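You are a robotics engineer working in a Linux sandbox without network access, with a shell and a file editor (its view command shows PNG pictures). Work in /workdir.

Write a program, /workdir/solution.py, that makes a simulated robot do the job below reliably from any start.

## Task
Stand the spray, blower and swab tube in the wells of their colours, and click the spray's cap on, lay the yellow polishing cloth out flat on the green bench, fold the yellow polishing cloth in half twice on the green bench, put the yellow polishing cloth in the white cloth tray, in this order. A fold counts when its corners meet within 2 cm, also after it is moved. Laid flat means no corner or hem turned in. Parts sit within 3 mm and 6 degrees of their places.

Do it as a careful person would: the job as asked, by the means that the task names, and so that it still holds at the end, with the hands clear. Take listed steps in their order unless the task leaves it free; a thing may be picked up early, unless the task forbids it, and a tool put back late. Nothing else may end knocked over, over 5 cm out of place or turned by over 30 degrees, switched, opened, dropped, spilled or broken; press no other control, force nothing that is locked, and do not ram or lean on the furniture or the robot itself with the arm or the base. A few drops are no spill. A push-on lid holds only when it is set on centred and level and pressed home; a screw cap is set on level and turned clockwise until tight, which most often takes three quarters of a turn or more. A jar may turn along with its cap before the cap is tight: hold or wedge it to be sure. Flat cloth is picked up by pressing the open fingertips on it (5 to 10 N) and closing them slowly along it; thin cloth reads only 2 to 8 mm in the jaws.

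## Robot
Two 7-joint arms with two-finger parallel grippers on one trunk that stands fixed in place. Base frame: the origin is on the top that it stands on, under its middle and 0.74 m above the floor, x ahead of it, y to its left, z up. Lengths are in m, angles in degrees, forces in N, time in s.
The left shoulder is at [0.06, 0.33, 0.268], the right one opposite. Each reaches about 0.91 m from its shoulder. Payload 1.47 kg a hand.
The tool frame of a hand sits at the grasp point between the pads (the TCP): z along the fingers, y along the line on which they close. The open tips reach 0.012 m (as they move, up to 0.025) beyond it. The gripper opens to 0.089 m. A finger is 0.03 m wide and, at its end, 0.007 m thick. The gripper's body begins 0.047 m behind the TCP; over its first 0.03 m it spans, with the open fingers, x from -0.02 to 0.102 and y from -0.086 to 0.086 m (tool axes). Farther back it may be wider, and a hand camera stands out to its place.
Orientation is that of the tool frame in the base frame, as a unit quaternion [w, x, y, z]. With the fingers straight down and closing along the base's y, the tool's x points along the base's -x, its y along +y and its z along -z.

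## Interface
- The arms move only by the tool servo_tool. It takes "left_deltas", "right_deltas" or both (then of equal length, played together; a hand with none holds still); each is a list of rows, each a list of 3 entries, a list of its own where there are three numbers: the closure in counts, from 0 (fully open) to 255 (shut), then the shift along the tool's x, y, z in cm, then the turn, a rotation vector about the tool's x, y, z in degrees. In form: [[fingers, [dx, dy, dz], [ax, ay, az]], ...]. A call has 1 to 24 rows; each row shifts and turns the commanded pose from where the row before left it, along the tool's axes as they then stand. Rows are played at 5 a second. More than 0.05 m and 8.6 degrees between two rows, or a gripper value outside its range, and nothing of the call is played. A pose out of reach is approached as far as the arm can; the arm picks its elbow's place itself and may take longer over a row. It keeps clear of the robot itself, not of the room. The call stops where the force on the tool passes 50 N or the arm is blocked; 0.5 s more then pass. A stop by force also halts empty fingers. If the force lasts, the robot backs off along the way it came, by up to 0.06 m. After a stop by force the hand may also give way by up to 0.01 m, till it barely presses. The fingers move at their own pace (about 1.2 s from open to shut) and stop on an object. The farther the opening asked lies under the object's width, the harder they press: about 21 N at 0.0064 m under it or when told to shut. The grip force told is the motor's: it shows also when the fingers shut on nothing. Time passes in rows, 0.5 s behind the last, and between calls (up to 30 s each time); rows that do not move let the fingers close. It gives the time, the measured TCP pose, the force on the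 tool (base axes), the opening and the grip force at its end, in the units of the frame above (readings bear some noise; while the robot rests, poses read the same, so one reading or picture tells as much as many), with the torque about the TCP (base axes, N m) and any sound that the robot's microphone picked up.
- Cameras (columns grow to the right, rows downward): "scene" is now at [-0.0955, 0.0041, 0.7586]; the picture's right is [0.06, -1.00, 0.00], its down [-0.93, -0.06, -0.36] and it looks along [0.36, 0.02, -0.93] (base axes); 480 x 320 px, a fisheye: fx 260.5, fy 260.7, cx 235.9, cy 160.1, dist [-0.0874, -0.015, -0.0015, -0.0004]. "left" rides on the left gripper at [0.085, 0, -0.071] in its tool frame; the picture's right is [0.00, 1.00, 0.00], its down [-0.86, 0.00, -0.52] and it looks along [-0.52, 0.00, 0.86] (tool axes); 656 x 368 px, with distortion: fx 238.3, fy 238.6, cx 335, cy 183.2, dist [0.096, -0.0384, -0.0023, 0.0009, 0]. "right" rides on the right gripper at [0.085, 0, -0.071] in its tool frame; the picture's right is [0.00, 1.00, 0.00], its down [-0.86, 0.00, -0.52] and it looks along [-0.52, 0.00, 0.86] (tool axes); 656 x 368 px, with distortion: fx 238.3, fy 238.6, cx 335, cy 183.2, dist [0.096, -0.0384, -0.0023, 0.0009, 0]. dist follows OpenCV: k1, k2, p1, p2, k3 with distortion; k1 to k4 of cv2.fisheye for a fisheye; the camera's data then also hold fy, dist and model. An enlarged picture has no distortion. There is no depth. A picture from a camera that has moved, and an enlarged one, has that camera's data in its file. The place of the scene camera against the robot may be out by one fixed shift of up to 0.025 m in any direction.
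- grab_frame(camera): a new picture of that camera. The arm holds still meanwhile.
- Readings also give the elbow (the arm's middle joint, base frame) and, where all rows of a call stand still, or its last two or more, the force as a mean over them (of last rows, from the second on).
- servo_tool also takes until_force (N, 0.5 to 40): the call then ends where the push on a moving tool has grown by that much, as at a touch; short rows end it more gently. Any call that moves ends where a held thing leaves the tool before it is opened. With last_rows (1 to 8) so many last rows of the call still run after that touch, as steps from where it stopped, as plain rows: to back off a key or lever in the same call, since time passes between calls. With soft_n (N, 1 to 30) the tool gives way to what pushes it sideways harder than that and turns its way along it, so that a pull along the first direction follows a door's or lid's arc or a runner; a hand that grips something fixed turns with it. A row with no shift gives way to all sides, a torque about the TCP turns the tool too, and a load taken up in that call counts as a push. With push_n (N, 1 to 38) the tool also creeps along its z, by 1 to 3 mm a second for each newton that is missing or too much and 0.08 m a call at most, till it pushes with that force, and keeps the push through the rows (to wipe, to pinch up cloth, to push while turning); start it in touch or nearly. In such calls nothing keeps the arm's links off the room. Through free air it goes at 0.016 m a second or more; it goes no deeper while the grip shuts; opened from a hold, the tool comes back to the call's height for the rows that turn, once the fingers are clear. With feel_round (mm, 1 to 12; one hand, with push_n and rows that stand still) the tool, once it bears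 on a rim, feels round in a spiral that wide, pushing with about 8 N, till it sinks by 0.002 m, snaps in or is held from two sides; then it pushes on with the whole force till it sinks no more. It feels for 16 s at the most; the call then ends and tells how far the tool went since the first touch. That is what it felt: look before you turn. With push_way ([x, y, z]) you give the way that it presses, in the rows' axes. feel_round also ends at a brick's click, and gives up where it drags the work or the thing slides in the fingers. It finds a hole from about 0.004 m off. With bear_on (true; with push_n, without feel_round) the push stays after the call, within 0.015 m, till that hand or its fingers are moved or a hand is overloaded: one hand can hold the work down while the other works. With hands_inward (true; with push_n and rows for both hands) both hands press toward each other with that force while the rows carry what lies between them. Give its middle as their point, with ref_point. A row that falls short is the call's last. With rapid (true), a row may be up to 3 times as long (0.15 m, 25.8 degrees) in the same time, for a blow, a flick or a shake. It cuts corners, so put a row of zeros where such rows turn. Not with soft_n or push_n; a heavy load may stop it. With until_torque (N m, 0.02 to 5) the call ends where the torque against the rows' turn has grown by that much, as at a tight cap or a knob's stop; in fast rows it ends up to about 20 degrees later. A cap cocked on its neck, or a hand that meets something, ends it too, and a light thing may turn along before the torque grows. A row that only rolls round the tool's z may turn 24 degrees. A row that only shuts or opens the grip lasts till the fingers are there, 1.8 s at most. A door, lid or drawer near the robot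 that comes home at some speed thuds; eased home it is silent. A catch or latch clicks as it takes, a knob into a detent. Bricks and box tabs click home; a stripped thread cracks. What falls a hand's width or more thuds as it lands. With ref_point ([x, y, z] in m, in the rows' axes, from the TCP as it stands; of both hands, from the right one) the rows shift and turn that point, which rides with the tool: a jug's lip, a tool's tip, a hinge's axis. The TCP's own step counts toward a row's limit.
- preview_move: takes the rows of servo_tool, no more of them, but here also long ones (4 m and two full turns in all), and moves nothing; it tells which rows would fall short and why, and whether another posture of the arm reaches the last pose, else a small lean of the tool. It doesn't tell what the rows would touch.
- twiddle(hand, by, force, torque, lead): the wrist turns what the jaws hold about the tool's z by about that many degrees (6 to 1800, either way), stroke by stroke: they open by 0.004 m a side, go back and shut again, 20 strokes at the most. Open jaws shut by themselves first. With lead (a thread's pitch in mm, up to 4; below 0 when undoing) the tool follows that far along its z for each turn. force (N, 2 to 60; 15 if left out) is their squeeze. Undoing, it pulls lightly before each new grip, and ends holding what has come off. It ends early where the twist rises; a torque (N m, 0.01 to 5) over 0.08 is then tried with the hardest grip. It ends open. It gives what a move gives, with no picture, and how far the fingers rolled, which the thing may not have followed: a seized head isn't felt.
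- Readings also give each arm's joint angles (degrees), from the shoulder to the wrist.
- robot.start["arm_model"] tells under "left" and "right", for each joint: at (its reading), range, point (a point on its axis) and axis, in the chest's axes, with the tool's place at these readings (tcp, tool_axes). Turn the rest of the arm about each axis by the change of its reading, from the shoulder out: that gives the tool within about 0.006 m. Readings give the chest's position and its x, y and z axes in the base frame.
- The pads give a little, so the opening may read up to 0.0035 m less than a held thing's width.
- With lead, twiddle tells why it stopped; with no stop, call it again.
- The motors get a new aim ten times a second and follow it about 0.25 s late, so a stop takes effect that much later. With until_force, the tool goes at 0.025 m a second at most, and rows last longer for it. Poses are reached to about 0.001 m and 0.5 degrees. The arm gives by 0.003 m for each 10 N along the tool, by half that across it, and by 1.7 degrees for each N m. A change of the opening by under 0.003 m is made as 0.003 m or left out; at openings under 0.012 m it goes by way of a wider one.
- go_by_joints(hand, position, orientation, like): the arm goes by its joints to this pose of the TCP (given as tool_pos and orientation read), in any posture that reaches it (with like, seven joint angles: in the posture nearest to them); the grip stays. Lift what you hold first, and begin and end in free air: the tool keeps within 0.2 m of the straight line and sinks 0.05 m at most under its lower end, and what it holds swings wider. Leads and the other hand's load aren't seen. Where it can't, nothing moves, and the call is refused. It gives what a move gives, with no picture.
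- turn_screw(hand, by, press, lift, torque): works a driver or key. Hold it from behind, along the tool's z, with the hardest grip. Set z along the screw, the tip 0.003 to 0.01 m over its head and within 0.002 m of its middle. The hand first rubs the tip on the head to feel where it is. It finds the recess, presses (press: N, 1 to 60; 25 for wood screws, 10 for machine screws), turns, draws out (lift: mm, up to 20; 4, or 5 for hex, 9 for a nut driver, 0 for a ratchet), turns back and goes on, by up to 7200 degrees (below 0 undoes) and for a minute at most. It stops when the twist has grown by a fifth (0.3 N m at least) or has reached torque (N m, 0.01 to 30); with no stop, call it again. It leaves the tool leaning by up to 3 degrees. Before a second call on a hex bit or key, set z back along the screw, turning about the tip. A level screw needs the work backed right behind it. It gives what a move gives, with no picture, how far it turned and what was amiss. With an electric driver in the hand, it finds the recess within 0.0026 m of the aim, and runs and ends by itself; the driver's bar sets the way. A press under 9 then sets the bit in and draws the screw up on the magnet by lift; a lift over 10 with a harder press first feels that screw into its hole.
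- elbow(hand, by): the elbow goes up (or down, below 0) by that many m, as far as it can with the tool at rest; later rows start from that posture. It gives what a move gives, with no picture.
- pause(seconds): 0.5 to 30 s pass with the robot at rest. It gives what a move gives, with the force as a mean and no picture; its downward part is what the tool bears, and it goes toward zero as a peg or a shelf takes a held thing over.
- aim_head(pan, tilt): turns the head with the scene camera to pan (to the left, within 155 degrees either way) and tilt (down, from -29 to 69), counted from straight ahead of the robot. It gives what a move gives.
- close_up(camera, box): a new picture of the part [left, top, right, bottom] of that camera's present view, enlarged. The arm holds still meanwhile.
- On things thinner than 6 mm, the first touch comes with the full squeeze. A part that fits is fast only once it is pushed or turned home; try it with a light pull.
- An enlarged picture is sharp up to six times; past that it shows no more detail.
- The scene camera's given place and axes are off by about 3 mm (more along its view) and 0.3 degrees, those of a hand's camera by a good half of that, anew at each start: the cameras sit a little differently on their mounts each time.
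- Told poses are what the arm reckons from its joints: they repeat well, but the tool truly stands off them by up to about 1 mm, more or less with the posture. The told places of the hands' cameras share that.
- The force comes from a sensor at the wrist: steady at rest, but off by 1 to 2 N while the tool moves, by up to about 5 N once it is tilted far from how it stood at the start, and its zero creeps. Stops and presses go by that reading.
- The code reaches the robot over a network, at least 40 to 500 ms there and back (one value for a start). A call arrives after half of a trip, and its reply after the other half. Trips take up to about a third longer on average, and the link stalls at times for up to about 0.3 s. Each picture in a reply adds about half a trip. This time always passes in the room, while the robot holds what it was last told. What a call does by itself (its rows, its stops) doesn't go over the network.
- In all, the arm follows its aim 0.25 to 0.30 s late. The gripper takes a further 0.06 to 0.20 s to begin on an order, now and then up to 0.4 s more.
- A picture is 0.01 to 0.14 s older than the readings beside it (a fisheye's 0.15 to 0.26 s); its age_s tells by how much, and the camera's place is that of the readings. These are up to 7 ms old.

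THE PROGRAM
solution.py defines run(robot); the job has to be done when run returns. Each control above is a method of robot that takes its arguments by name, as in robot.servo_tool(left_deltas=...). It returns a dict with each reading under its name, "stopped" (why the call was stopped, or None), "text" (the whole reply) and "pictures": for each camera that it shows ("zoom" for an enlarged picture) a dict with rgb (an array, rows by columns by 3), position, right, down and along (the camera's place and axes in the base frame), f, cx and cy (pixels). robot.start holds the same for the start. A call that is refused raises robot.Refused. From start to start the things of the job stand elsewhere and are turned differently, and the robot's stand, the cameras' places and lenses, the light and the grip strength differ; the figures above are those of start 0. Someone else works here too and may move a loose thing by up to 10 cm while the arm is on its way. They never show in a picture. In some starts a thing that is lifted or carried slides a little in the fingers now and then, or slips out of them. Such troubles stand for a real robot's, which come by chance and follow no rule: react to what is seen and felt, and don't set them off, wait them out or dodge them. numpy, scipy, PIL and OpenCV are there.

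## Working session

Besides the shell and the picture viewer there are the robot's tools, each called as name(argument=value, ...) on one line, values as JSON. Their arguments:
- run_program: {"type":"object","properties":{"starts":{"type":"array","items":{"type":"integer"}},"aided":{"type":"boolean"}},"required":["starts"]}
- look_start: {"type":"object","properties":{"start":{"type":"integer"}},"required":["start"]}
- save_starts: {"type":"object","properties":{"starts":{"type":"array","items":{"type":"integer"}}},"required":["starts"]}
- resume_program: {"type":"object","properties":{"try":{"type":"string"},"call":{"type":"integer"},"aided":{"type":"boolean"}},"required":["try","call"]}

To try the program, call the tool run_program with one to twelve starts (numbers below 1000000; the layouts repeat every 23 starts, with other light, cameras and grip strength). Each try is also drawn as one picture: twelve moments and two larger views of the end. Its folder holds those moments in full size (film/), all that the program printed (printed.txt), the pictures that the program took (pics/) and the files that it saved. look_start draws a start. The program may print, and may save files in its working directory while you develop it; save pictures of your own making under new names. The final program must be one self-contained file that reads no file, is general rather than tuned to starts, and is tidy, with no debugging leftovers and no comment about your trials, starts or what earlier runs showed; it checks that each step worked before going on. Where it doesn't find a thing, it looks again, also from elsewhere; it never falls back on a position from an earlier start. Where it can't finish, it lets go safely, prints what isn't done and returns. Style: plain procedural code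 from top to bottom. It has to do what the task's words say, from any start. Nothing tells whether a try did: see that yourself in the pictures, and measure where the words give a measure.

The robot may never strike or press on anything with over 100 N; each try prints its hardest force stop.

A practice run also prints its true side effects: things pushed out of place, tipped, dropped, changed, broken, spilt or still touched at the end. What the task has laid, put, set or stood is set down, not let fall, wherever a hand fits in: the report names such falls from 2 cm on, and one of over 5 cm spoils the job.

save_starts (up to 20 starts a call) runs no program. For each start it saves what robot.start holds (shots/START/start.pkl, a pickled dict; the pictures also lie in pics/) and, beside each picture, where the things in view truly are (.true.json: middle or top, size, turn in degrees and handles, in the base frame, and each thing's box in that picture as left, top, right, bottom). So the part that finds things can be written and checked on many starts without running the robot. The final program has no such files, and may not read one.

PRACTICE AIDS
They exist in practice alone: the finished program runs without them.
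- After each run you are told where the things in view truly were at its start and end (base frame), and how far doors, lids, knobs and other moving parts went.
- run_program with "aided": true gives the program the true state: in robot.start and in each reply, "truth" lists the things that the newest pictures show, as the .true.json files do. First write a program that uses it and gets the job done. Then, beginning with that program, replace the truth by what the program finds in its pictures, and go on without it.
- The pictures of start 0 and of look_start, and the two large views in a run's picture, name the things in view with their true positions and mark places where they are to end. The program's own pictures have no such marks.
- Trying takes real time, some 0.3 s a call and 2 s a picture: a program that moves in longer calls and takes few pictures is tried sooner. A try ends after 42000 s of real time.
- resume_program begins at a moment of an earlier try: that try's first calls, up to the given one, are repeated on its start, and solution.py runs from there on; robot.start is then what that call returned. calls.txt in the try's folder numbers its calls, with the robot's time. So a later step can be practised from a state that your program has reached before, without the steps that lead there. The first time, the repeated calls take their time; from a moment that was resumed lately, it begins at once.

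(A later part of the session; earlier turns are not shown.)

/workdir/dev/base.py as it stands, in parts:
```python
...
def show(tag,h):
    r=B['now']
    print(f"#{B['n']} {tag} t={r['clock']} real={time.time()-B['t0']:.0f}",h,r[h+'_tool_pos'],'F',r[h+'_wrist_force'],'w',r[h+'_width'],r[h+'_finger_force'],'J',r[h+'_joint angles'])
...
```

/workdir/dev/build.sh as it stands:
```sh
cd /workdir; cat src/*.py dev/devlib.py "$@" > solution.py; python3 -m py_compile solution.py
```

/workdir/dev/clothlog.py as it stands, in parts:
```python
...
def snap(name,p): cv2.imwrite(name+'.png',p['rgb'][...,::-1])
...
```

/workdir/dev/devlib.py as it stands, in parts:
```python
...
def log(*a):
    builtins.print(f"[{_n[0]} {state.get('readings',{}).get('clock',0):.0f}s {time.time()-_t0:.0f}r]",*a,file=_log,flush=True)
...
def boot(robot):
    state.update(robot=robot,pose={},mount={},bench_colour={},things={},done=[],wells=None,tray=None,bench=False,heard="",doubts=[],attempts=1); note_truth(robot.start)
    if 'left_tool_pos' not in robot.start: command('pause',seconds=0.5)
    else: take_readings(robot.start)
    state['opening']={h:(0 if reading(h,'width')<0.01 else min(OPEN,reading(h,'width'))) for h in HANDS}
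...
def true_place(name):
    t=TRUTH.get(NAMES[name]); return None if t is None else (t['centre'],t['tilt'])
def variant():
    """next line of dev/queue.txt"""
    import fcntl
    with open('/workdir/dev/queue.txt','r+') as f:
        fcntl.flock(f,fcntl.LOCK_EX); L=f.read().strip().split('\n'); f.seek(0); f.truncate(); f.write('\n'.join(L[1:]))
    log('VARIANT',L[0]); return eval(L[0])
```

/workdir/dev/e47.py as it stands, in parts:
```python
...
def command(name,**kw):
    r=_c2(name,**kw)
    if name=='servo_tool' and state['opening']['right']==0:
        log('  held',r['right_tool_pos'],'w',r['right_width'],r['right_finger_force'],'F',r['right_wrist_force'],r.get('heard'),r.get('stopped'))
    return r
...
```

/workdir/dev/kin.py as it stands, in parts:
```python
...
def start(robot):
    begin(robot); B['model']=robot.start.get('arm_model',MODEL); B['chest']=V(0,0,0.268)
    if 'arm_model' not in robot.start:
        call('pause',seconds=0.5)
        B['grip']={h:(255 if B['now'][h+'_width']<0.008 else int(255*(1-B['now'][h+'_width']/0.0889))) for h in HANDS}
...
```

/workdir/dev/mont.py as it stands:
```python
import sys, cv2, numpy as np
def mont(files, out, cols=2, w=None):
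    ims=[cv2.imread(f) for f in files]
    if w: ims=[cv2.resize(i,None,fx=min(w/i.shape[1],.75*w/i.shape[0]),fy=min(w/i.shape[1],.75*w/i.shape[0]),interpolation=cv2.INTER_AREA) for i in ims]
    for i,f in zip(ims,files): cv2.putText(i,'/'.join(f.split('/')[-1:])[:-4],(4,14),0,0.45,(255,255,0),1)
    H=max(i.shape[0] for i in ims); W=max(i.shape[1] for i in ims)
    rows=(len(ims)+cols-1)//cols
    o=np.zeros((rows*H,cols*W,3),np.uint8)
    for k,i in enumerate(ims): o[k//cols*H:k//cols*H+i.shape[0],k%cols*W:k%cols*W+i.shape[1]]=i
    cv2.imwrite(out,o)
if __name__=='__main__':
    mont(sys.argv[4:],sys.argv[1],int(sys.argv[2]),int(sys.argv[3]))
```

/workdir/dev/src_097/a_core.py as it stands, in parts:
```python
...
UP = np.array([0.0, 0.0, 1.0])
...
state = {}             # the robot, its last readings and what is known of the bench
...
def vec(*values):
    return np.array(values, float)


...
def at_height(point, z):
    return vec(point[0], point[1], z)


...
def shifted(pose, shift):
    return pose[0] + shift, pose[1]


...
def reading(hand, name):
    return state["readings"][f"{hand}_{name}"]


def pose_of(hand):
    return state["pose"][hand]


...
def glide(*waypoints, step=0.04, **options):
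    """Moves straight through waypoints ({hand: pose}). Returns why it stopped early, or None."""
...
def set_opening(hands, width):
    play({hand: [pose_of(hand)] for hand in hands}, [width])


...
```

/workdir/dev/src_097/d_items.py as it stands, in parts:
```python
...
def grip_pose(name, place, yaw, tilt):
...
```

run_program(starts=[129,127,121], aided=true)

```text
start 129: the program ran to its end; ended at 114 s after 90 calls; force stops 0; side effects: none; picture: runs/098_start129/film.png
truly, at the start (base frame, m): cleaner spray middle [0.127, -0.211, 0.055], turned -165.0 degrees; dust blower middle [0.343, -0.366, 0.063], turned 5.0 degrees; swab tube middle [0.248, -0.36, 0.045], turned -144.0 degrees; spray cap middle [0.407, -0.37, 0.015], turned -148.0 degrees; yellow polishing cloth middle [0.314, 0.152, 0.018], its own corners [[0.354, 0.1, 0.001], [0.425, 0.128, 0.012], [0.229, 0.239, 0.001], [0.23, 0.05, 0.001]], 25% lying open; green bench top [0.21, 0.0, 0.0], turned 90.0 degrees; white cloth tray top [0.43, -0.22, 0.004], turned 90.0 degrees; white cloth tray middle [0.43, -0.22, 0.013], turned 90.0 degrees
truly, at the end (base frame, m): cleaner spray middle [0.24, -0.249, 0.06], turned -165.0 degrees; dust blower middle [0.239, -0.185, 0.068], turned 5.0 degrees; swab tube middle [0.24, -0.124, 0.05], turned -84.0 degrees; spray cap middle [0.24, -0.249, 0.106], turned -178.0 degrees; yellow polishing cloth middle [0.314, 0.152, 0.018], its own corners [[0.354, 0.1, 0.001], [0.425, 0.128, 0.012], [0.229, 0.239, 0.001], [0.23, 0.05, 0.001]], 25% lying open; green bench top [0.21, 0.0, 0.0], turned 90.0 degrees; white cloth tray top [0.43, -0.22, 0.004], turned 90.0 degrees; red test lead middle [0.258, 0.61, 0.003]; red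 plug middle [0.131, 0.584, 0.006], turned 90.0 degrees; yellow test lead middle [0.258, 0.726, 0.003]; red plug middle [0.131, 0.636, 0.006], turned 90.0 degrees; yellow plug middle [0.134, 0.7, 0.006], turned 90.0 degrees; white cloth tray middle [0.43, -0.22, 0.013], turned 90.0 degrees; yellow plug middle [0.134, 0.752, 0.006], turned 90.0 degrees

start 127: the program ran to its end; ended at 160 s after 114 calls; force stops 0; side effects: none; picture: runs/098_start127/film.png
truly, at the start (base frame, m): cleaner spray middle [0.241, -0.262, 0.055], turned 45.0 degrees; dust blower middle [0.027, -0.126, 0.063], turned -64.0 degrees; swab tube middle [0.388, -0.328, 0.045], turned 174.0 degrees; spray cap middle [0.553, -0.341, 0.015], turned 82.0 degrees; yellow polishing cloth middle [0.362, 0.184, 0.019], its own corners [[0.398, 0.154, 0.001], [0.467, 0.185, 0.015], [0.318, 0.245, 0.001], [0.305, 0.075, 0.001]], 22% lying open; green bench top [0.21, 0.05, 0.0], turned 90.0 degrees; white cloth tray top [0.43, -0.17, 0.004], turned 90.0 degrees; white cloth tray middle [0.43, -0.17, 0.013], turned 90.0 degrees
truly, at the end (base frame, m): cleaner spray middle [0.24, -0.199, 0.06], turned 50.0 degrees; dust blower middle [0.241, -0.136, 0.068], turned -63.0 degrees; swab tube middle [0.24, -0.074, 0.05], turned -156.0 degrees; spray cap middle [0.24, -0.199, 0.106], turned 88.0 degrees; yellow polishing cloth middle [0.362, 0.184, 0.019], its own corners [[0.398, 0.154, 0.001], [0.467, 0.185, 0.015], [0.318, 0.245, 0.001], [0.305, 0.075, 0.001]], 22% lying open; green bench top [0.21, 0.05, 0.0], turned 90.0 degrees; white cloth tray top [0.43, -0.17, 0.004], turned 90.0 degrees; red test lead middle [0.258, 0.66, 0.003]; red plug middle [0.131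, 0.634, 0.006], turned 90.0 degrees; red plug middle [0.131, 0.686, 0.006], turned 90.0 degrees; yellow test lead middle [0.258, 0.776, 0.003]; yellow plug middle [0.134, 0.75, 0.006], turned 90.0 degrees; white cloth tray middle [0.43, -0.17, 0.013], turned 90.0 degrees; yellow plug middle [0.134, 0.802, 0.006], turned 90.0 degrees

start 121: the program ran to its end; ended at 106 s after 70 calls; force stops 0; side effects: none; picture: runs/098_start121/film.png
truly, at the start (base frame, m): cleaner spray middle [0.263, -0.387, 0.055], turned 149.0 degrees; dust blower middle [0.416, -0.375, 0.063], turned 36.0 degrees; swab tube middle [0.543, -0.376, 0.045], turned 139.0 degrees; spray cap middle [0.155, -0.214, 0.015], turned -44.0 degrees; yellow polishing cloth middle [0.298, 0.138, 0.019], its own corners [[0.346, 0.118, 0.001], [0.392, 0.181, 0.006], [0.191, 0.151, 0.003], [0.254, 0.013, 0.001]], 25% lying open; green bench top [0.21, 0.0, 0.0], turned 90.0 degrees; white cloth tray top [0.43, -0.22, 0.004], turned 90.0 degrees; white cloth tray middle [0.43, -0.22, 0.013], turned 90.0 degrees
truly, at the end (base frame, m): cleaner spray middle [0.24, -0.249, 0.06], turned 164.0 degrees; dust blower middle [0.24, -0.185, 0.068], turned 36.0 degrees; swab tube middle [0.24, -0.125, 0.05], turned 170.0 degrees; spray cap middle [0.155, -0.214, 0.015], turned -44.0 degrees; yellow polishing cloth middle [0.298, 0.138, 0.019], its own corners [[0.346, 0.118, 0.001], [0.392, 0.181, 0.006], [0.191, 0.151, 0.003], [0.254, 0.013, 0.001]], 25% lying open; green bench top [0.21, 0.0, 0.0], turned 90.0 degrees; white cloth tray top [0.43, -0.22, 0.004], turned 90.0 degrees; red test lead middle [0.258, 0.61, 0.003]; red plug middle [0.131, 0.584, 0.006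], turned 90.0 degrees; yellow test lead middle [0.258, 0.726, 0.003]; red plug middle [0.131, 0.636, 0.006], turned 90.0 degrees; yellow plug middle [0.134, 0.7, 0.006], turned 90.0 degrees; white cloth tray middle [0.43, -0.22, 0.013], turned 90.0 degrees; yellow plug middle [0.134, 0.752, 0.006], turned 90.0 degrees
Not done: putting the cap in its place, as there is no room to grip the cap.
```

```bash
cd /workdir; cut -c1-230 runs/098_start129/log.txt | head -60; echo; cut -c1-230 runs/098_start127/log.txt | head -70
```

```text
[8 10s 9r] believed spray ([0.126, -0.2094, 0.0],[0.0, 0.0, 1.0]) true ([0.127, -0.211, 0.055], 0) plan (right,45,-40,45)
[17 20s 18r]   held [0.1315, -0.2051, 0.076] w 0.0337 27.7 F [0.3, 0.7, 1.7] None None
[18 21s 19r]   held [0.1317, -0.2052, 0.1057] w 0.0337 27.9 F [1.0, -0.1, 0.2] None None
[19 24s 21r]   held [0.2464, -0.2425, 0.1438] w 0.0337 28.1 F [0.7, 0.6, 0.7] None None
[19 24s 21r] carry (right,(([0.1318, -0.205, 0.1057],[]),([0.1318, -0.205, 0.1442],[]),([0.1888, -0.2241, 0.1442],[]),([0.2458, -0.2431, 0.1442],[]),([0.2458, -0.2431, 0.1442],[]))) -> True
[21 24s 22r]   held [0.2453, -0.2442, 0.1432] w 0.0337 27.3 F [0.6, 0.4, 0.4] None None
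[21 24s 22r] line_up [-1.  -0.9] [ 240.3 -248.5]
[22 28s 25r]   held [0.2449, -0.2445, 0.0874] w 0.0337 27.6 F [0.2, 0.5, 0.4] None None
[23 30s 27r] STOP servo_tool stopped in row 7 (right hand): touch
[23 30s 27r]   held [0.2448, -0.2442, 0.081] w 0.0337 28.0 F [0.5, -0.7, 1.6] None stopped in row 7 (right hand): the force on the tool changed by as much as was asked; the commanded pose now lies on the row's line, as far along a
[23 30s 27r] lower_to (right,([0.2448, -0.244, 0.0807],[])) -> 0.0003396
[23 30s 27r] insert (right,spray,([0.2458, -0.2431, 0.0807],[]),False) -> True
[24 31s 27r] transfer (spray,(right,45,-40,45)) -> True
[26 32s 29r] is_home (right,spray) -> True
[26 32s 29r] home spray ([0.24, -0.249, 0.06], 0)
[26 32s 29r] believed blower ([0.3429, -0.3644, 0.0],[0.0, 0.0, 1.0]) true ([0.343, -0.366, 0.063], 0) plan (right,45,-10,45)
[36 43s 37r]   held [0.3467, -0.3624, 0.1051] w 0.014 27.7 F [-0.1, -0.1, 0.4] None None
[37 44s 38r]   held [0.3455, -0.3624, 0.1354] w 0.014 27.7 F [0.3, 0.2, 0.1] None None
[38 47s 41r] ELBOW right [-0.077, -0.365, 0.5301] [20.9, -37.9, 18.0, 156.5, 9.3, 70.4, -14.7] [0.2431, -0.1815, 0.172]
[38 47s 41r]   held [0.2431, -0.1815, 0.172] w 0.014 28.0 F [0.1, 0.6, -0.1] None None
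[38 47s 41r] carry (right,(([0.3458, -0.3624, 0.1351],[]),([0.3597, -0.3625, 0.1736],[]),([0.3711, -0.2463, 0.1736],[]),([0.244, -0.1811, 0.1736],[]),([0.244, -0.1811, 0.1736],[]))) -> True
[40 48s 42r] ELBOW right [-0.076, -0.364, 0.5312] [20.8, -37.6, 17.9, 156.3, 9.2, 70.2, -14.8] [0.2445, -0.1816, 0.1718]
[40 48s 42r]   held [0.2445, -0.1816, 0.1718] w 0.014 28.0 F [0.2, 0.3, 0.3] None None
[40 48s 42r] line_up [-0.6 -0.6] [ 240.4 -184.7]
[41 51s 45r]   held [0.2432, -0.1813, 0.1169] w 0.014 27.8 F [1.3, 0.0, 0.5] None None
[42 53s 47r] STOP servo_tool stopped in row 7 (right hand): touch
[42 53s 47r]   held [0.243, -0.1817, 0.1101] w 0.014 27.4 F [0.3, 0.1, 0.8] None stopped in row 7 (right hand): the force on the tool changed by as much as was asked; the commanded pose now lies on the row's line, as far along as 
[42 53s 47r] lower_to (right,([0.2434, -0.1817, 0.1101],[])) -> -2.779e-05
[42 53s 47r] insert (right,blower,([0.244, -0.1811, 0.1101],[]),False) -> True
[43 54s 48r] transfer (blower,(right,45,-10,45)) -> True
[44 56s 48r] ELBOW right [-0.073, -0.3639, 0.5321] [20.9, -37.0, 17.1, 153.8, 9.0, 72.1, -14.8] [0.2487, -0.1764, 0.185]
[45 56s 49r] is_home (right,blower) -> True
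[45 56s 49r] home blower ([0.239, -0.185, 0.068], 0)
[45 56s 49r] believed swab tube ([0.2481, -0.3583, 0.0],[0.0, 0.0, 1.0]) true ([0.248, -0.36, 0.045], 0) plan (right,15,-20,75)
[56 68s 58r]   held [0.2519, -0.3583, 0.0797] w 0.0288 27.5 F [0.3, 0.8, 1.6] None None
[57 69s 59r]   held [0.2521, -0.3584, 0.109] w 0.0288 0.0 F [0.0, 0.3, 0.7] None None
[58 73s 63r]   held [0.2416, -0.12, 0.1487] w 0.0288 28.1 F [-0.3, 0.4, 0.5] None None
[58 73s 63r] carry (right,(([0.2521, -0.3583, 0.1094],[]),([0.3083, -0.3597, 0.1729],[]),([0.3075, -0.2022, 0.1729],[]),([0.242, -0.1199, 0.1729],[]),([0.242, -0.1199, 0.1479],[]))) -> True
[60 74s 64r]   held [0.2418, -0.1211, 0.1485] w 0.0288 27.8 F [0.0, 0.2, 0.4] None None
[60 74s 64r] line_up [-1.2 -0.6] [ 239.9 -123.8]
[61 76s 67r]   held [0.2407, -0.1199, 0.0911] w 0.0288 28.2 F [-0.2, 0.3, 0.1] None None
[62 78s 69r] STOP servo_tool stopped in row 7 (right hand): touch
[62 78s 69r]   held [0.2408, -0.1198, 0.0843] w 0.0288 27.7 F [-0.1, 0.1, 0.9] None stopped in row 7 (right hand): the force on the tool changed by as much as was asked; the commanded pose now lies on the row's line, as far along 
[62 78s 69r] lower_to (right,([0.2408, -0.1205, 0.0844],[])) -> -9.693e-05
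[62 78s 69r] insert (right,swab tube,([0.242, -0.1199, 0.0844],[]),False) -> True
[63 80s 70r] transfer (swab tube,(right,15,-20,75)) -> True
[65 81s 71r] is_home (right,swab tube) -> True
[65 81s 71r] home swab tube ([0.24, -0.124, 0.05], 0)
[65 81s 71r] believed cap ([0.407, -0.3682, 0.0],[0.0, 0.0, 1.0]) true ([0.407, -0.37, 0.015], 0) plan (right,75,-20,45)
[76 94s 81r]   held [0.4091, -0.3665, 0.0333] w 0.0265 27.7 F [0.1, 0.2, 0.5] None None
[77 95s 82r]   held [0.4075, -0.3657, 0.063] w 0.0265 27.9 F [0.2, 0.3, 0.8] None None
[78 99s 86r] ELBOW right [-0.0681, -0.3589, 0.535] [17.6, -36.1, 11.8, 154.2, 0.3, 80.3, -19.0] [0.2436, -0.246, 0.183]
[78 99s 86r]   held [0.2436, -0.246, 0.183] w 0.0265 27.5 F [0.1, 0.6, 1.1] None None
[78 99s 86r] carry (right,(([0.4082, -0.3664, 0.0634],[]),([0.4082, -0.3664, 0.1019],[]),([0.326, -0.3058, 0.1534],[]),([0.2437, -0.2452, 0.1834],[]),([0.2437, -0.2452, 0.1834],[]))) -> True
[80 100s 87r] ELBOW right [-0.069, -0.3599, 0.5352] [17.7, -36.2, 11.6, 154.3, 0.5, 80.1, -19.3] [0.244, -0.2451, 0.1831]
[80 100s 87r]   held [0.244, -0.2451, 0.1831] w 0.0265 27.8 F [0.3, 0.4, 0.7] None None
[80 100s 87r] line_up [-0.9 -0.3] [ 240.4 -248. ]
[81 102s 91r] STOP servo_tool stopped in row 11 (right hand): touch
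[81 102s 91r]   held [0.2417, -0.2462, 0.1357] w 0.0265 27.8 F [-0.1, -0.1, 0.0] None stopped in row 11 (right hand): the force on the tool changed by as much as was asked; the commanded pose now lies on the row's line, as far alo
[81 102s 91r] lower_to (right,([0.2428, -0.2455, 0.1244],[])) -> 0.0113

[10 13s 13r] believed spray ([0.241, -0.2618, 0.0],[0.0, 0.0, 1.0]) true ([0.241, -0.262, 0.055], 0) plan (right,30,-20,30)
[19 27s 23r]   held [0.2436, -0.2604, 0.078] w 0.0336 26.3 F [0.0, 0.0, 0.5] None None
[20 29s 25r] STOP servo_tool stopped in row 2 (right hand): the held thing left the tool
[20 29s 25r]   held [0.2448, -0.2586, 0.1105] w 0.0213 25.6 F [-0.4, 0.1, 2.4] None stopped in row 2 (right hand): the held thing left the tool; the commanded pose is now the measured one
[20 29s 25r] carry (right,(([0.2435, -0.2599, 0.1074],[]),([0.2435, -0.2599, 0.1459],[]),([0.2433, -0.229, 0.1459],[]),([0.2431, -0.1981, 0.1459],[]),([0.2431, -0.1981, 0.1459],[]))) -> False
[21 30s 26r]   held [0.2425, -0.2602, 0.1167] w 0.0213 26.0 F [-0.1, 0.0, -0.8] None None
[21 30s 26r] carry (right,(([0.2435, -0.2599, 0.1174],[]))) -> True
[22 31s 27r] STOP servo_tool stopped in row 3 (right hand): touch
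[22 31s 27r]   held [0.2425, -0.26, 0.111] w 0.0213 25.8 F [-0.5, 0.0, 1.3] None stopped in row 3 (right hand): the force on the tool changed by as much as was asked; the commanded pose now lies on the row's line, as far along as 
[22 31s 27r] lower_to (right,([0.2435, -0.2599, 0.0774],[])) -> 0.0336
[23 32s 28r] transfer (spray,(right,30,-20,30)) -> False
[23 32s 29r] believed spray ([0.2405, -0.2616, 0.0],[0.0, 0.0, 1.0]) true ([0.238, -0.263, 0.055], 0) plan (right,30,-20,30)
[33 44s 39r]   held [0.2403, -0.261, 0.0776] w 0.0336 26.1 F [0.2, 0.3, 0.1] None None
[34 45s 40r]   held [0.2406, -0.2612, 0.1073] w 0.0336 25.7 F [-0.1, 0.1, -0.8] None None
[35 48s 41r]   held [0.2433, -0.1982, 0.1463] w 0.0336 25.8 F [-0.3, 0.3, -0.8] None None
[35 48s 41r] carry (right,(([0.2406, -0.2612, 0.1074],[]),([0.2406, -0.2612, 0.1459],[]),([0.2419, -0.2297, 0.1459],[]),([0.2431, -0.1981, 0.1459],[]),([0.2431, -0.1981, 0.1459],[]))) -> True
[37 49s 43r]   held [0.2432, -0.1982, 0.1458] w 0.0336 26.1 F [-0.2, 0.1, -0.7] None None
[37 49s 43r] line_up [-1.   0.2] [ 239.1 -199.6]
[38 52s 45r]   held [0.2415, -0.1976, 0.0891] w 0.0336 25.7 F [0.4, -0.7, -0.7] None None
[39 54s 47r] STOP servo_tool stopped in row 7 (right hand): touch
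[39 54s 47r]   held [0.2423, -0.1977, 0.0826] w 0.0336 26.6 F [-0.2, 0.3, 0.1] None stopped in row 7 (right hand): the force on the tool changed by as much as was asked; the commanded pose now lies on the row's line, as far along 
[39 54s 47r] lower_to (right,([0.2421, -0.1979, 0.0824],[])) -> 0.0002031
[39 54s 47r] insert (right,spray,([0.2431, -0.1981, 0.0824],[]),False) -> True
[40 55s 48r] transfer (spray,(right,30,-20,30)) -> True
[42 56s 49r] is_home (right,spray) -> True
[42 56s 49r] home spray ([0.24, -0.199, 0.06], 0)
[42 56s 50r] believed blower ([0.0229, -0.1254, 0.0],[0.0, 0.0, 1.0]) true ([0.027, -0.126, 0.063], 0) plan (right,15,-48,15)
[52 68s 58r]   held [0.0411, -0.1215, 0.0972] w 0.0147 26.2 F [-0.2, 0.4, -0.1] None None
[53 69s 60r]   held [0.0417, -0.122, 0.1275] w 0.0147 25.8 F [-0.1, 0.3, -0.4] None None
[54 72s 63r]   held [0.2573, -0.1314, 0.1655] w 0.0147 26.3 F [0.0, 0.3, -0.7] None None
[54 72s 63r] carry (right,(([0.0413, -0.1221, 0.1274],[]),([0.0413, -0.1221, 0.1659],[]),([0.1494, -0.1266, 0.1659],[]),([0.2574, -0.1312, 0.1659],[]),([0.2574, -0.1312, 0.1659],[]))) -> True
[56 74s 64r]   held [0.2579, -0.1302, 0.1655] w 0.0147 26.1 F [-0.2, 0.2, -0.5] None None
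[56 74s 64r] line_up [0.2 0.5] [ 240.  -135.3]
[57 77s 67r]   held [0.2575, -0.1306, 0.1088] w 0.0147 26.0 F [-0.1, 0.3, -0.5] None None
[58 78s 69r] STOP servo_tool stopped in row 6 (right hand): touch
[58 78s 69r]   held [0.2576, -0.1305, 0.1026] w 0.0147 25.5 F [-0.1, 0.3, 0.3] None stopped in row 6 (right hand): the force on the tool changed by as much as was asked; the commanded pose now lies on the row's line, as far along 
[58 78s 69r] lower_to (right,([0.2576, -0.1306, 0.1024],[])) -> 0.0002063
[58 78s 69r] insert (right,blower,([0.2574, -0.1312, 0.1024],[]),False) -> True
[59 80s 70r] transfer (blower,(right,15,-48,15)) -> True
[61 81s 71r] is_home (right,blower) -> True
[61 81s 71r] home blower ([0.241, -0.136, 0.068], 0)
[61 81s 72r] believed swab tube ([0.3885, -0.3275, 0.0],[0.0, 0.0, 1.0]) true ([0.388, -0.328, 0.045], 0) plan (right,45,0,75)
[71 94s 82r]   held [0.3883, -0.3285, 0.08] w 0.0287 25.8 F [-0.1, 0.2, 0.1] None None
[72 95s 83r]   held [0.3886, -0.3276, 0.1107] w 0.0287 25.9 F [0.1, 0.1, -0.3] None None
[73 99s 86r]   held [0.2383, -0.0748, 0.1485] w 0.0287 26.4 F [0.0, -0.2, -0.4] None None
[73 99s 86r] carry (right,(([0.3884, -0.3275, 0.11],[]),([0.39, -0.3275, 0.1485],[]),([0.3811, -0.1672, 0.1485],[]),([0.2397, -0.0749, 0.1485],[]),([0.2397, -0.0749, 0.1485],[]))) -> True
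[75 100s 88r]   held [0.2395, -0.0748, 0.1482] w 0.0287 25.3 F [-0.1, 0.1, -0.5] None None
[75 100s 88r] line_up [-0.2  0.5] [239.4 -74.5]
[76 103s 91r]   held [0.2402, -0.0741, 0.0904] w 0.0287 26.1 F [0.1, 0.0, -0.3] None None
[77 105s 93r] STOP servo_tool stopped in row 7 (right hand): touch
[77 105s 93r]   held [0.2395, -0.0746, 0.0852] w 0.0287 25.9 F [-0.1, 0.0, 0.4] None stopped in row 7 (right hand): the force on the tool changed by as much as was asked; the commanded pose now lies on the row's line, as far along
[77 105s 93r] lower_to (right,([0.2394, -0.0745, 0.085],[])) -> 0.0002
[77 105s 93r] insert (right,swab tube,([0.2397, -0.0749, 0.085],[]),False) -> True
[78 107s 94r] transfer (swab tube,(right,45,0,75)) -> True
[80 108s 95r] is_home (right,swab tube) -> True
[80 108s 95r] home swab tube ([0.24, -0.074, 0.05], 0)
[80 108s 96r] believed cap ([0.5523, -0.3379, 0.0],[0.0, 0.0, 1.0]) true ([0.553, -0.341, 0.015], 0) plan (right,15,-20,15)
[91 124s 108r]   held [0.5551, -0.3396, 0.0332] w 0.0269 25.4 F [-0.1, 0.1, 0.1] None None
[92 125s 109r]   held [0.5544, -0.3394, 0.0629] w 0.0269 26.3 F [0.1, 0.2, -0.3] None None
[93 129s 114r]   held [0.2436, -0.1999, 0.1838] w 0.0262 26.0 F [0.1, 0.1, -0.3] None None
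[93 129s 114r] carry (right,(([0.5552, -0.3395, 0.0634],[]),([0.5552, -0.3395, 0.1019],[]),([0.3993, -0.2692, 0.1534],[]),([0.2434, -0.199, 0.1834],[]),([0.2434, -0.199, 0.1834],[]))) -> True
[95 130s 115r]   held [0.2443, -0.1974, 0.1837] w 0.0262 26.1 F [0.0, 0.1, -0.3] None None
[95 130s 115r] line_up [-0.7  1.2] [ 239.4 -198.6]
[96 133s 118r] STOP servo_tool stopped in row 11 (right hand): touch
[96 133s 118r]   held [0.2429, -0.1973, 0.1356] w 0.0262 25.8 F [-0.2, -0.1, 0.7] None stopped in row 11 (right hand): the force on the tool changed by as much as was asked; the commanded pose now lies on the row's line, as far al
[96 133s 118r] lower_to (right,([0.2427, -0.1978, 0.1244],[])) -> 0.0112
[97 135s 121r]   held [0.2437, -0.1967, 0.1258] w 0.0262 26.2 F [-2.9, -1.9, 13.8] None None
[98 137s 123r]   held [0.2436, -0.1968, 0.1258] w 0.0262 25.7 F [-2.5, -2.4, 16.2] None None
[99 139s 125r]   held [0.2435, -0.197, 0.1254] w 0.0262 25.8 F [-3.2, -3.1, 23.2] None None
[99 139s 125r] set_cap_on (right,([0.2434, -0.199, 0.1244],[]),False) -> True
```

```bash
cd /workdir && sed -n 8,75p runs/097_start127/calls.txt | awk '{printf "%s %s %s | ", $1,$2,$4}'; echo; ls runs/097_start127/pics/*.png | head -50 | xargs -n1 basename | tr '\n' ' '
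```

```text
8 11.2 close_up | 9 14.2 go_by_joints | 10 16.5 servo_tool | 11 16.6 grab_frame | 12 19.0 servo_tool | 13 19.1 grab_frame | 14 20.5 close_up | 15 22.4 servo_tool | 16 24.0 servo_tool | 17 25.7 servo_tool | 18 26.9 servo_tool | 19 29.0 servo_tool | 20 29.1 close_up | 21 29.6 servo_tool | 22 31.6 servo_tool | 23 33.0 go_by_joints | 24 34.4 servo_tool | 25 34.5 grab_frame | 26 36.2 servo_tool | 27 36.4 grab_frame | 28 36.9 close_up | 29 38.3 servo_tool | 30 40.1 servo_tool | 31 41.6 servo_tool | 32 42.7 servo_tool | 33 46.0 servo_tool | 34 46.1 close_up | 35 47.1 servo_tool | 36 50.2 servo_tool | 37 52.0 servo_tool | 38 53.3 servo_tool | 39 54.6 servo_tool | 40 54.7 close_up | 41 57.5 servo_tool | 42 59.6 go_by_joints | 43 61.0 servo_tool | 44 61.2 grab_frame | 45 63.0 servo_tool | 46 63.1 grab_frame | 47 64.0 close_up | 48 65.4 servo_tool | 49 67.1 servo_tool | 50 68.8 servo_tool | 51 69.9 servo_tool | 52 74.0 servo_tool | 53 74.1 close_up | 54 75.0 servo_tool | 55 78.1 servo_tool | 56 80.1 servo_tool | 57 81.4 servo_tool | 58 82.6 servo_tool | 59 82.8 close_up | 60 114.1 elbow | 61 115.6 servo_tool | 62 118.2 go_by_joints | 63 120.9 go_by_joints | 64 121.1 grab_frame | 65 121.3 close_up | 66 121.5 grab_frame | 67 121.7 close_up | 68 126.7 go_by_joints | 69 128.6 servo_tool | 70 129.5 servo_tool | 71 131.4 servo_tool | 72 133.5 servo_tool | 73 136.8 servo_tool | 74 142.4 servo_tool | 75 145.5 servo_tool | 
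000_left.png 000_right.png 000_scene.png 004_right.png 005_zoom.png 006_right.png 008_right.png 010_zoom.png 014_right.png 016_right.png 017_zoom.png 025_zoom.png 031_right.png 033_right.png 034_zoom.png 042_zoom.png 049_zoom.png 054_right.png 057_right.png 058_zoom.png 066_zoom.png 073_zoom.png 080_left.png 081_zoom.png 082_left.png 083_zoom.png 106_left.png 107_zoom.png 138_left.png 139_zoom.png 141_left.png 142_zoom.png 152_left.png 153_zoom.png 162_left.png 163_zoom.png 165_left.png 166_zoom.png 175_left.png 176_zoom.png 179_left.png 180_zoom.png 188_left.png 189_zoom.png 198_left.png 199_zoom.png 201_left.png 202_zoom.png 211_left.png 212_zoom.png 
```

```bash
cd /workdir && cat > dev/e48.py <<'EOF'
def run(robot):
    log(robot.start['text'][:900]); boot(robot)
    for k in range(8):
        r=command('grab_frame',camera='right'); snap(f's{k}',r['pictures']['right']); log(true_place('blower'),true_place('cap'),r['text'][:60])
EOF
sh dev/build.sh dev/clothlog.py dev/hooks.py dev/e48.py
```

```text
(no output)
```

resume_program(try="097_start129", call=51, aided=true)

```text
start 129: the program ran to its end; ended at 62 s after 8 calls; force stops 0; side effects: pl cap on the floor; pl blower on the floor; picture: runs/099_start129/film.png
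truly, at the start (base frame, m): cleaner spray middle [0.127, -0.211, 0.055], turned -165.0 degrees; dust blower middle [0.343, -0.366, 0.063], turned 5.0 degrees; swab tube middle [0.248, -0.36, 0.045], turned -144.0 degrees; spray cap middle [0.407, -0.37, 0.015], turned -148.0 degrees; yellow polishing cloth middle [0.314, 0.152, 0.018], its own corners [[0.354, 0.1, 0.001], [0.425, 0.128, 0.012], [0.229, 0.239, 0.001], [0.23, 0.05, 0.001]], 25% lying open; green bench top [0.21, 0.0, 0.0], turned 90.0 degrees; white cloth tray top [0.43, -0.22, 0.004], turned 90.0 degrees; white cloth tray middle [0.43, -0.22, 0.013], turned 90.0 degrees
truly, at the end (base frame, m): cleaner spray middle [0.24, -0.25, 0.06], turned -165.0 degrees; dust blower middle [0.41, -0.815, -0.557], turned -170.0 degrees; swab tube middle [0.248, -0.36, 0.045], turned -144.0 degrees; spray cap middle [0.485, -0.217, -0.678], turned -75.0 degrees; yellow polishing cloth middle [0.314, 0.152, 0.018], its own corners [[0.354, 0.1, 0.001], [0.425, 0.128, 0.012], [0.229, 0.239, 0.001], [0.23, 0.05, 0.001]], 25% lying open; green bench top [0.21, 0.0, 0.0], turned 90.0 degrees; white cloth tray top [0.43, -0.22, 0.004], turned 90.0 degrees; white cloth tray middle [0.43, -0.22, 0.013], turned 90.0 degrees; red test lead middle [0.258, 0.61, 0.003]; yellow test lead middle [0.258, 0.726, 0.003]
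```

```bash
cd /workdir && cat runs/099_start129/log.txt | cut -c1-400; cd runs/099_start129; python3 /workdir/dev/mont.py /workdir/m.png 3 430 s0.png s1.png s2.png s3.png s4.png s5.png; ls film
```

```text
[0 0s 41r] clock: 61.4
left_tool_pos: [0.3599, 0.5201, 0.2697]
left_orientation: [0.012, 0.965, 0.257, -0.044]
left_wrist_force: [0.3, 0.0, -0.4]
left_torque: [0.0, 0.05, 0.0]
left_width: 0.0887
left_finger_force: 0.0
left_joint angles: [-29.3, -19.3, -2.5, 128.5, -1.1, 76.0, -1.5]
left_elbow: [0.0179, 0.3091, 0.5621]
right_tool_pos: [0.3426, -0.3606, 0.1354]
right_orientation: [0.033, 0.921, 0.381, -0.079]
right_wrist_force: [0.1, 0.4, 0.7]
right_torque: [-0.04, -0.01, 0.02]
right_width: 0.0
right_finger_force: 19.1
right_joint angles: [1.0, -24.0, -2.3, 155.4, -9.7, 55.7, -40.0]
right_elbow: [-0.0109, -0.3329, 0.5571]
right joints allow a turn about the tool's z of: [280.0, -180.0]
chest position: [0.0, -0.0001, 0.2679]
chest axes: [[1.0, 0.0, 0.0], [0.0, 1.0, 0.0], [0.0, 0.0, 1.0]]
head pan, tilt: [-6.7, 68.8]
stopped in row 3 (right hand): the held thing left the tool; the commanded pose is now
[1 61s 41r] ([0.449, -0.412, 0.022], 91) ([0.472, -0.431, 0.015], 1) taken
[2 61s 42r] ([0.456, -0.432, 0.023], 89) ([0.487, -0.451, 0.012], 23) taken
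[3 61s 42r] ([0.456, -0.461, 0.011], 64) ([0.495, -0.471, -0.044], 112) taken
[4 61s 43r] ([0.449, -0.505, -0.108], 40) ([0.504, -0.5, -0.22], 148) taken
[5 61s 43r] ([0.439, -0.545, -0.332], 49) ([0.512, -0.523, -0.488], 57) taken
[6 61s 44r] ([0.432, -0.583, -0.702], 81) ([0.513, -0.491, -0.676], 139) taken
[7 61s 44r] ([0.424, -0.668, -0.585], 103) ([0.501, -0.382, -0.642], 105) taken
[8 61s 44r] ([0.415, -0.763, -0.535], 100) ([0.488, -0.261, -0.716], 103) taken
00_0s.png
01_6s.png
02_12s.png
03_18s.png
04_25s.png
05_31s.png
06_37s.png
07_43s.png
08_48s.png
09_54s.png
10_60s.png
11_62s.png
```

View /workdir/m.png

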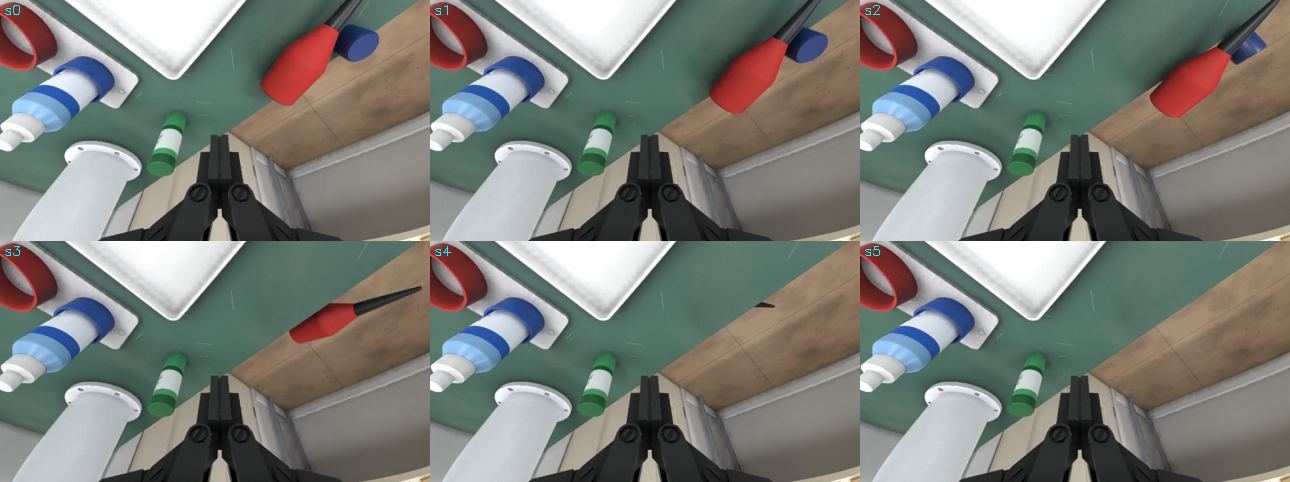

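```bash
cd /workdir && cat > dev/e48.py <<'EOF'
def run(robot):
    boot(robot); w=variant(); h='right'
    set_opening([h],w); show('grip',h)
    r=glide({h:shifted(pose_of(h),0.03*UP)},step=0.015); show('lift',h); log(state['readings']['text'][-300:])
    for k in range(4):
        r=command('grab_frame',camera='right'); snap(f's{k}',r['pictures']['right']); log(true_place('blower'),true_place('cap'))
    command('pause',seconds=1); show('end',h)
EOF
sh dev/build.sh dev/clothlog.py dev/hooks.py dev/e48.py; printf "0\n0.0115\n0.009\n" > dev/queue.txt
```

```text
(no output)
```

resume_program(try="097_start129", call=49, aided=true)

```text
start 129: the program ran to its end; ended at 63 s after 7 calls; force stops 0; side effects: none; picture: runs/100_start129/film.png
truly, at the start (base frame, m): cleaner spray middle [0.127, -0.211, 0.055], turned -165.0 degrees; dust blower middle [0.343, -0.366, 0.063], turned 5.0 degrees; swab tube middle [0.248, -0.36, 0.045], turned -144.0 degrees; spray cap middle [0.407, -0.37, 0.015], turned -148.0 degrees; yellow polishing cloth middle [0.314, 0.152, 0.018], its own corners [[0.354, 0.1, 0.001], [0.425, 0.128, 0.012], [0.229, 0.239, 0.001], [0.23, 0.05, 0.001]], 25% lying open; green bench top [0.21, 0.0, 0.0], turned 90.0 degrees; white cloth tray top [0.43, -0.22, 0.004], turned 90.0 degrees; white cloth tray middle [0.43, -0.22, 0.013], turned 90.0 degrees
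truly, at the end (base frame, m): cleaner spray middle [0.24, -0.25, 0.06], turned -165.0 degrees; dust blower middle [0.449, -0.366, 0.025], turned 144.0 degrees; swab tube middle [0.248, -0.36, 0.045], turned -144.0 degrees; spray cap middle [0.459, -0.41, 0.015], turned -143.0 degrees; yellow polishing cloth middle [0.314, 0.152, 0.018], its own corners [[0.354, 0.1, 0.001], [0.425, 0.128, 0.012], [0.229, 0.239, 0.001], [0.23, 0.05, 0.001]], 25% lying open; green bench top [0.21, 0.0, 0.0], turned 90.0 degrees; white cloth tray top [0.43, -0.22, 0.004], turned 90.0 degrees; white cloth tray middle [0.43, -0.22, 0.013], turned 90.0 degrees; red test lead middle [0.258, 0.61, 0.003]; yellow test lead middle [0.258, 0.726, 0.003]
```

resume_program(try="097_start129", call=49, aided=true)

```text
start 129: the program ran to its end; ended at 63 s after 7 calls; force stops 0; side effects: pl blower is still touched; picture: runs/101_start129/film.png
truly, at the start (base frame, m): cleaner spray middle [0.127, -0.211, 0.055], turned -165.0 degrees; dust blower middle [0.343, -0.366, 0.063], turned 5.0 degrees; swab tube middle [0.248, -0.36, 0.045], turned -144.0 degrees; spray cap middle [0.407, -0.37, 0.015], turned -148.0 degrees; yellow polishing cloth middle [0.314, 0.152, 0.018], its own corners [[0.354, 0.1, 0.001], [0.425, 0.128, 0.012], [0.229, 0.239, 0.001], [0.23, 0.05, 0.001]], 25% lying open; green bench top [0.21, 0.0, 0.0], turned 90.0 degrees; white cloth tray top [0.43, -0.22, 0.004], turned 90.0 degrees; white cloth tray middle [0.43, -0.22, 0.013], turned 90.0 degrees
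truly, at the end (base frame, m): cleaner spray middle [0.24, -0.25, 0.06], turned -165.0 degrees; dust blower middle [0.339, -0.363, 0.093], turned 4.0 degrees; swab tube middle [0.248, -0.36, 0.045], turned -144.0 degrees; spray cap middle [0.407, -0.37, 0.015], turned -148.0 degrees; yellow polishing cloth middle [0.314, 0.152, 0.018], its own corners [[0.354, 0.1, 0.001], [0.425, 0.128, 0.012], [0.229, 0.239, 0.001], [0.23, 0.05, 0.001]], 25% lying open; green bench top [0.21, 0.0, 0.0], turned 90.0 degrees; white cloth tray top [0.43, -0.22, 0.004], turned 90.0 degrees; white cloth tray middle [0.43, -0.22, 0.013], turned 90.0 degrees; red test lead middle [0.258, 0.61, 0.003]; red plug middle [0.131, 0.584, 0.006], turned 90.0 degrees; yellow test lead middle [0.258, 0.726, 0.003]; red plug middle [0.131, 0.636, 0.006], turned 90.0 degrees; yellow plug middle [0.134, 0.7, 0.006], turned 90.0 degrees; yellow plug middle [0.134, 0.752, 0.006], turned 90.0 degrees
```

```bash
cd /workdir && for d in runs/100_* runs/101_*; do cut -c1-330 $d/log.txt; done
```

```text
[0 58s 38r] VARIANT 0
[1 60s 39r] grip right [0.3414, -0.3608, 0.1049] F [-0.2, 0.3, 0.5] w 0.0144 27.8 J [0.6, -19.7, -2.0, 157.9, -11.0, 49.2, -38.5]
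[2 61s 41r] STOP servo_tool stopped in row 3 (right hand): the held thing left the tool
[2 61s 41r] lift right [0.342, -0.3612, 0.1349] F [0.2, 0.2, 0.7] w 0.0 19.7 J [0.9, -24.0, -2.0, 155.5, -10.1, 55.7, -39.5]
[2 61s 41r] right joints allow a turn about the tool's z of: [280.0, -180.0]
chest position: [0.0, -0.0001, 0.2679]
chest axes: [[1.0, 0.0, 0.0], [0.0, 1.0, 0.0], [0.0, 0.0, 1.0]]
head pan, tilt: [-6.7, 68.8]
stopped in row 3 (right hand): the held thing left the tool; the commanded pose is now the measured one
[3 61s 41r] ([0.442, -0.36, 0.026], 88) ([0.451, -0.403, 0.015], 0)
[4 61s 42r] ([0.447, -0.364, 0.025], 88) ([0.456, -0.408, 0.015], 0)
[5 61s 42r] ([0.449, -0.366, 0.025], 88) ([0.459, -0.41, 0.015], 0)
[6 61s 43r] ([0.449, -0.366, 0.025], 88) ([0.459, -0.41, 0.015], 0)
[7 63s 44r] end right [0.3418, -0.3612, 0.1347] F [0.3, 0.2, 1.0] w 0.0 22.4 J [0.9, -24.0, -2.0, 155.5, -10.1, 55.7, -39.5]
[0 58s 1r] VARIANT 0.0115
[1 60s 2r] grip right [0.3417, -0.3608, 0.1049] F [0.1, 0.1, 0.4] w 0.0144 16.4 J [0.6, -19.6, -2.0, 157.9, -11.0, 49.2, -38.5]
[2 61s 3r] lift right [0.3416, -0.361, 0.1353] F [0.3, 0.3, -0.1] w 0.0144 15.9 J [0.9, -24.0, -2.0, 155.5, -10.1, 55.9, -39.5]
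[2 61s 3r] right_joint angles: [0.9, -24.0, -2.0, 155.5, -10.1, 55.9, -39.5]
right_elbow: [-0.0111, -0.333, 0.557]
right joints allow a turn about the tool's z of: [280.0, -180.0]
chest position: [0.0, -0.0001, 0.2679]
chest axes: [[1.0, 0.0, 0.0], [0.0, 1.0, 0.0], [0.0, 0.0, 1.0]]
head pan, tilt: [-6.7, 68.8]
[3 61s 3r] ([0.339, -0.363, 0.093], 1) ([0.407, -0.37, 0.015], 0)
[4 61s 4r] ([0.339, -0.363, 0.093], 1) ([0.407, -0.37, 0.015], 0)
[5 61s 4r] ([0.339, -0.363, 0.093], 1) ([0.407, -0.37, 0.015], 0)
[6 61s 5r] ([0.339, -0.363, 0.093], 1) ([0.407, -0.37, 0.015], 0)
[7 63s 6r] end right [0.3415, -0.361, 0.1351] F [0.4, 0.3, 0.0] w 0.0144 16.4 J [0.9, -24.0, -2.0, 155.5, -10.1, 55.8, -39.5]
```

```bash
cd /workdir && cat > dev/e48.py <<'EOF'
def run(robot):
    boot(robot); w=variant(); h='right'
    for rep in range(14):
        set_opening([h],w); p=pose_of(h); w0=reading(h,'width')
        r=glide({h:shifted(p,0.03*UP)},step=0.015)
        command('grab_frame',camera='right'); log(rep,w0,reading(h,'width'),reading(h,'finger_force'),true_place('blower'))
        if true_place('blower')[1]>30: break
        if r: set_opening([h],0.04)
        glide({h:p},step=0.01); set_opening([h],0.04); command('grab_frame',camera='right')
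        c=vec(*true_place('blower')[0]); glide({h:grip_pose('blower',(at_height(c,0),UP),45,-10)})
EOF
sh dev/build.sh dev/clothlog.py dev/hooks.py dev/e48.py; printf "0.0115\n0.009\n0.003\n" > dev/queue.txt
```

```text
(no output)
```

resume_program(try="097_start129", call=49, aided=true)

```text
start 129: the program ran to its end; ended at 128 s after 74 calls; force stops 0; side effects: pl cap on the floor; pl blower on the floor; picture: runs/102_start129/film.png
truly, at the start (base frame, m): cleaner spray middle [0.127, -0.211, 0.055], turned -165.0 degrees; dust blower middle [0.343, -0.366, 0.063], turned 5.0 degrees; swab tube middle [0.248, -0.36, 0.045], turned -144.0 degrees; spray cap middle [0.407, -0.37, 0.015], turned -148.0 degrees; yellow polishing cloth middle [0.314, 0.152, 0.018], its own corners [[0.354, 0.1, 0.001], [0.425, 0.128, 0.012], [0.229, 0.239, 0.001], [0.23, 0.05, 0.001]], 25% lying open; green bench top [0.21, 0.0, 0.0], turned 90.0 degrees; white cloth tray top [0.43, -0.22, 0.004], turned 90.0 degrees; white cloth tray middle [0.43, -0.22, 0.013], turned 90.0 degrees
truly, at the end (base frame, m): cleaner spray middle [0.24, -0.25, 0.06], turned -165.0 degrees; dust blower middle [0.444, -0.408, 0.022], turned -57.0 degrees; swab tube middle [0.248, -0.36, 0.045], turned -144.0 degrees; spray cap middle [0.469, -0.422, 0.014], turned -125.0 degrees; yellow polishing cloth middle [0.314, 0.152, 0.018], its own corners [[0.354, 0.1, 0.001], [0.425, 0.128, 0.012], [0.229, 0.239, 0.001], [0.23, 0.05, 0.001]], 25% lying open; green bench top [0.21, 0.0, 0.0], turned 90.0 degrees; white cloth tray top [0.43, -0.22, 0.004], turned 90.0 degrees; white cloth tray middle [0.43, -0.22, 0.013], turned 90.0 degrees; red test lead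 middle [0.258, 0.61, 0.003]; red plug middle [0.131, 0.584, 0.006], turned 90.0 degrees; yellow test lead middle [0.258, 0.726, 0.003]; red plug middle [0.131, 0.636, 0.006], turned 90.0 degrees; yellow plug middle [0.134, 0.7, 0.006], turned 90.0 degrees; yellow plug middle [0.134, 0.752, 0.006], turned 90.0 degrees
```

resume_program(try="097_start129", call=49, aided=true)

```text
start 129: the program ran to its end; ended at 153 s after 99 calls; force stops 0; side effects: none; picture: runs/103_start129/film.png
truly, at the start (base frame, m): cleaner spray middle [0.127, -0.211, 0.055], turned -165.0 degrees; dust blower middle [0.343, -0.366, 0.063], turned 5.0 degrees; swab tube middle [0.248, -0.36, 0.045], turned -144.0 degrees; spray cap middle [0.407, -0.37, 0.015], turned -148.0 degrees; yellow polishing cloth middle [0.314, 0.152, 0.018], its own corners [[0.354, 0.1, 0.001], [0.425, 0.128, 0.012], [0.229, 0.239, 0.001], [0.23, 0.05, 0.001]], 25% lying open; green bench top [0.21, 0.0, 0.0], turned 90.0 degrees; white cloth tray top [0.43, -0.22, 0.004], turned 90.0 degrees; white cloth tray middle [0.43, -0.22, 0.013], turned 90.0 degrees
truly, at the end (base frame, m): cleaner spray middle [0.24, -0.25, 0.06], turned -165.0 degrees; dust blower middle [0.331, -0.366, 0.063], turned 2.0 degrees; swab tube middle [0.248, -0.36, 0.045], turned -144.0 degrees; spray cap middle [0.407, -0.37, 0.015], turned -148.0 degrees; yellow polishing cloth middle [0.314, 0.152, 0.018], its own corners [[0.354, 0.1, 0.001], [0.425, 0.128, 0.012], [0.229, 0.239, 0.001], [0.23, 0.05, 0.001]], 25% lying open; green bench top [0.21, 0.0, 0.0], turned 90.0 degrees; white cloth tray top [0.43, -0.22, 0.004], turned 90.0 degrees; white cloth tray middle [0.43, -0.22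, 0.013], turned 90.0 degrees; red test lead middle [0.258, 0.61, 0.003]; red plug middle [0.131, 0.584, 0.006], turned 90.0 degrees; yellow test lead middle [0.258, 0.726, 0.003]; red plug middle [0.131, 0.636, 0.006], turned 90.0 degrees; yellow plug middle [0.134, 0.7, 0.006], turned 90.0 degrees; yellow plug middle [0.134, 0.752, 0.006], turned 90.0 degrees
```

```bash
cd /workdir && for d in runs/102_* runs/103_*; do cut -c1-200 $d/log.txt; done
```

```text
[0 58s 0r] VARIANT 0.0115
[3 61s 3r] 0 0.0144 0.0144 15.9 ([0.339, -0.363, 0.093], 1)
[10 68s 9r] 1 0.0144 0.0144 15.7 ([0.34, -0.364, 0.094], 0)
[17 75s 14r] 2 0.0144 0.0144 15.9 ([0.34, -0.364, 0.094], 0)
[24 82s 19r] 3 0.014 0.014 16.6 ([0.339, -0.364, 0.093], 0)
[31 88s 24r] 4 0.014 0.014 15.7 ([0.338, -0.364, 0.094], 1)
[37 95s 29r] STOP servo_tool stopped in row 2 (right hand): the held thing left the tool
[38 95s 29r] 5 0.014 0.0112 0.1 ([0.338, -0.361, 0.063], 2)
[46 102s 34r] 6 0.014 0.014 16.5 ([0.336, -0.36, 0.093], 0)
[53 109s 39r] 7 0.014 0.014 16.0 ([0.336, -0.36, 0.093], 0)
[60 115s 45r] 8 0.014 0.014 16.1 ([0.337, -0.361, 0.093], 0)
[67 121s 50r] 9 0.014 0.014 16.7 ([0.337, -0.362, 0.093], 0)
[73 128s 55r] STOP servo_tool stopped in row 3 (right hand): the held thing left the tool
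[74 128s 56r] 10 0.014 0.0108 0.0 ([0.44, -0.4, 0.022], 91)
[0 58s 1r] VARIANT 0.009
[3 61s 3r] 0 0.0144 0.0144 16.5 ([0.34, -0.363, 0.093], 1)
[10 68s 9r] 1 0.0144 0.0144 17.0 ([0.34, -0.363, 0.093], 1)
[17 75s 15r] 2 0.0144 0.0144 16.9 ([0.339, -0.365, 0.093], 0)
[24 82s 21r] 3 0.014 0.014 17.5 ([0.34, -0.365, 0.093], 0)
[31 88s 27r] 4 0.014 0.014 18.2 ([0.339, -0.366, 0.093], 1)
[38 95s 33r] 5 0.0144 0.014 17.4 ([0.338, -0.366, 0.093], 0)
[45 102s 39r] 6 0.014 0.014 17.8 ([0.34, -0.366, 0.094], 0)
[52 109s 45r] 7 0.014 0.014 17.1 ([0.34, -0.367, 0.092], 0)
[59 115s 51r] 8 0.014 0.014 18.1 ([0.341, -0.367, 0.092], 0)
[66 122s 56r] 9 0.0144 0.0144 17.3 ([0.341, -0.367, 0.093], 0)
[72 128s 62r] STOP servo_tool stopped in row 2 (right hand): the held thing left the tool
[73 128s 63r] 10 0.0144 0.0079 0.0 ([0.333, -0.37, 0.064], 5)
[81 136s 69r] 11 0.014 0.014 18.0 ([0.331, -0.365, 0.092], 1)
[88 143s 75r] 12 0.014 0.014 16.9 ([0.33, -0.366, 0.093], 0)
[95 149s 80r] 13 0.014 0.014 17.0 ([0.331, -0.366, 0.094], 1)
```

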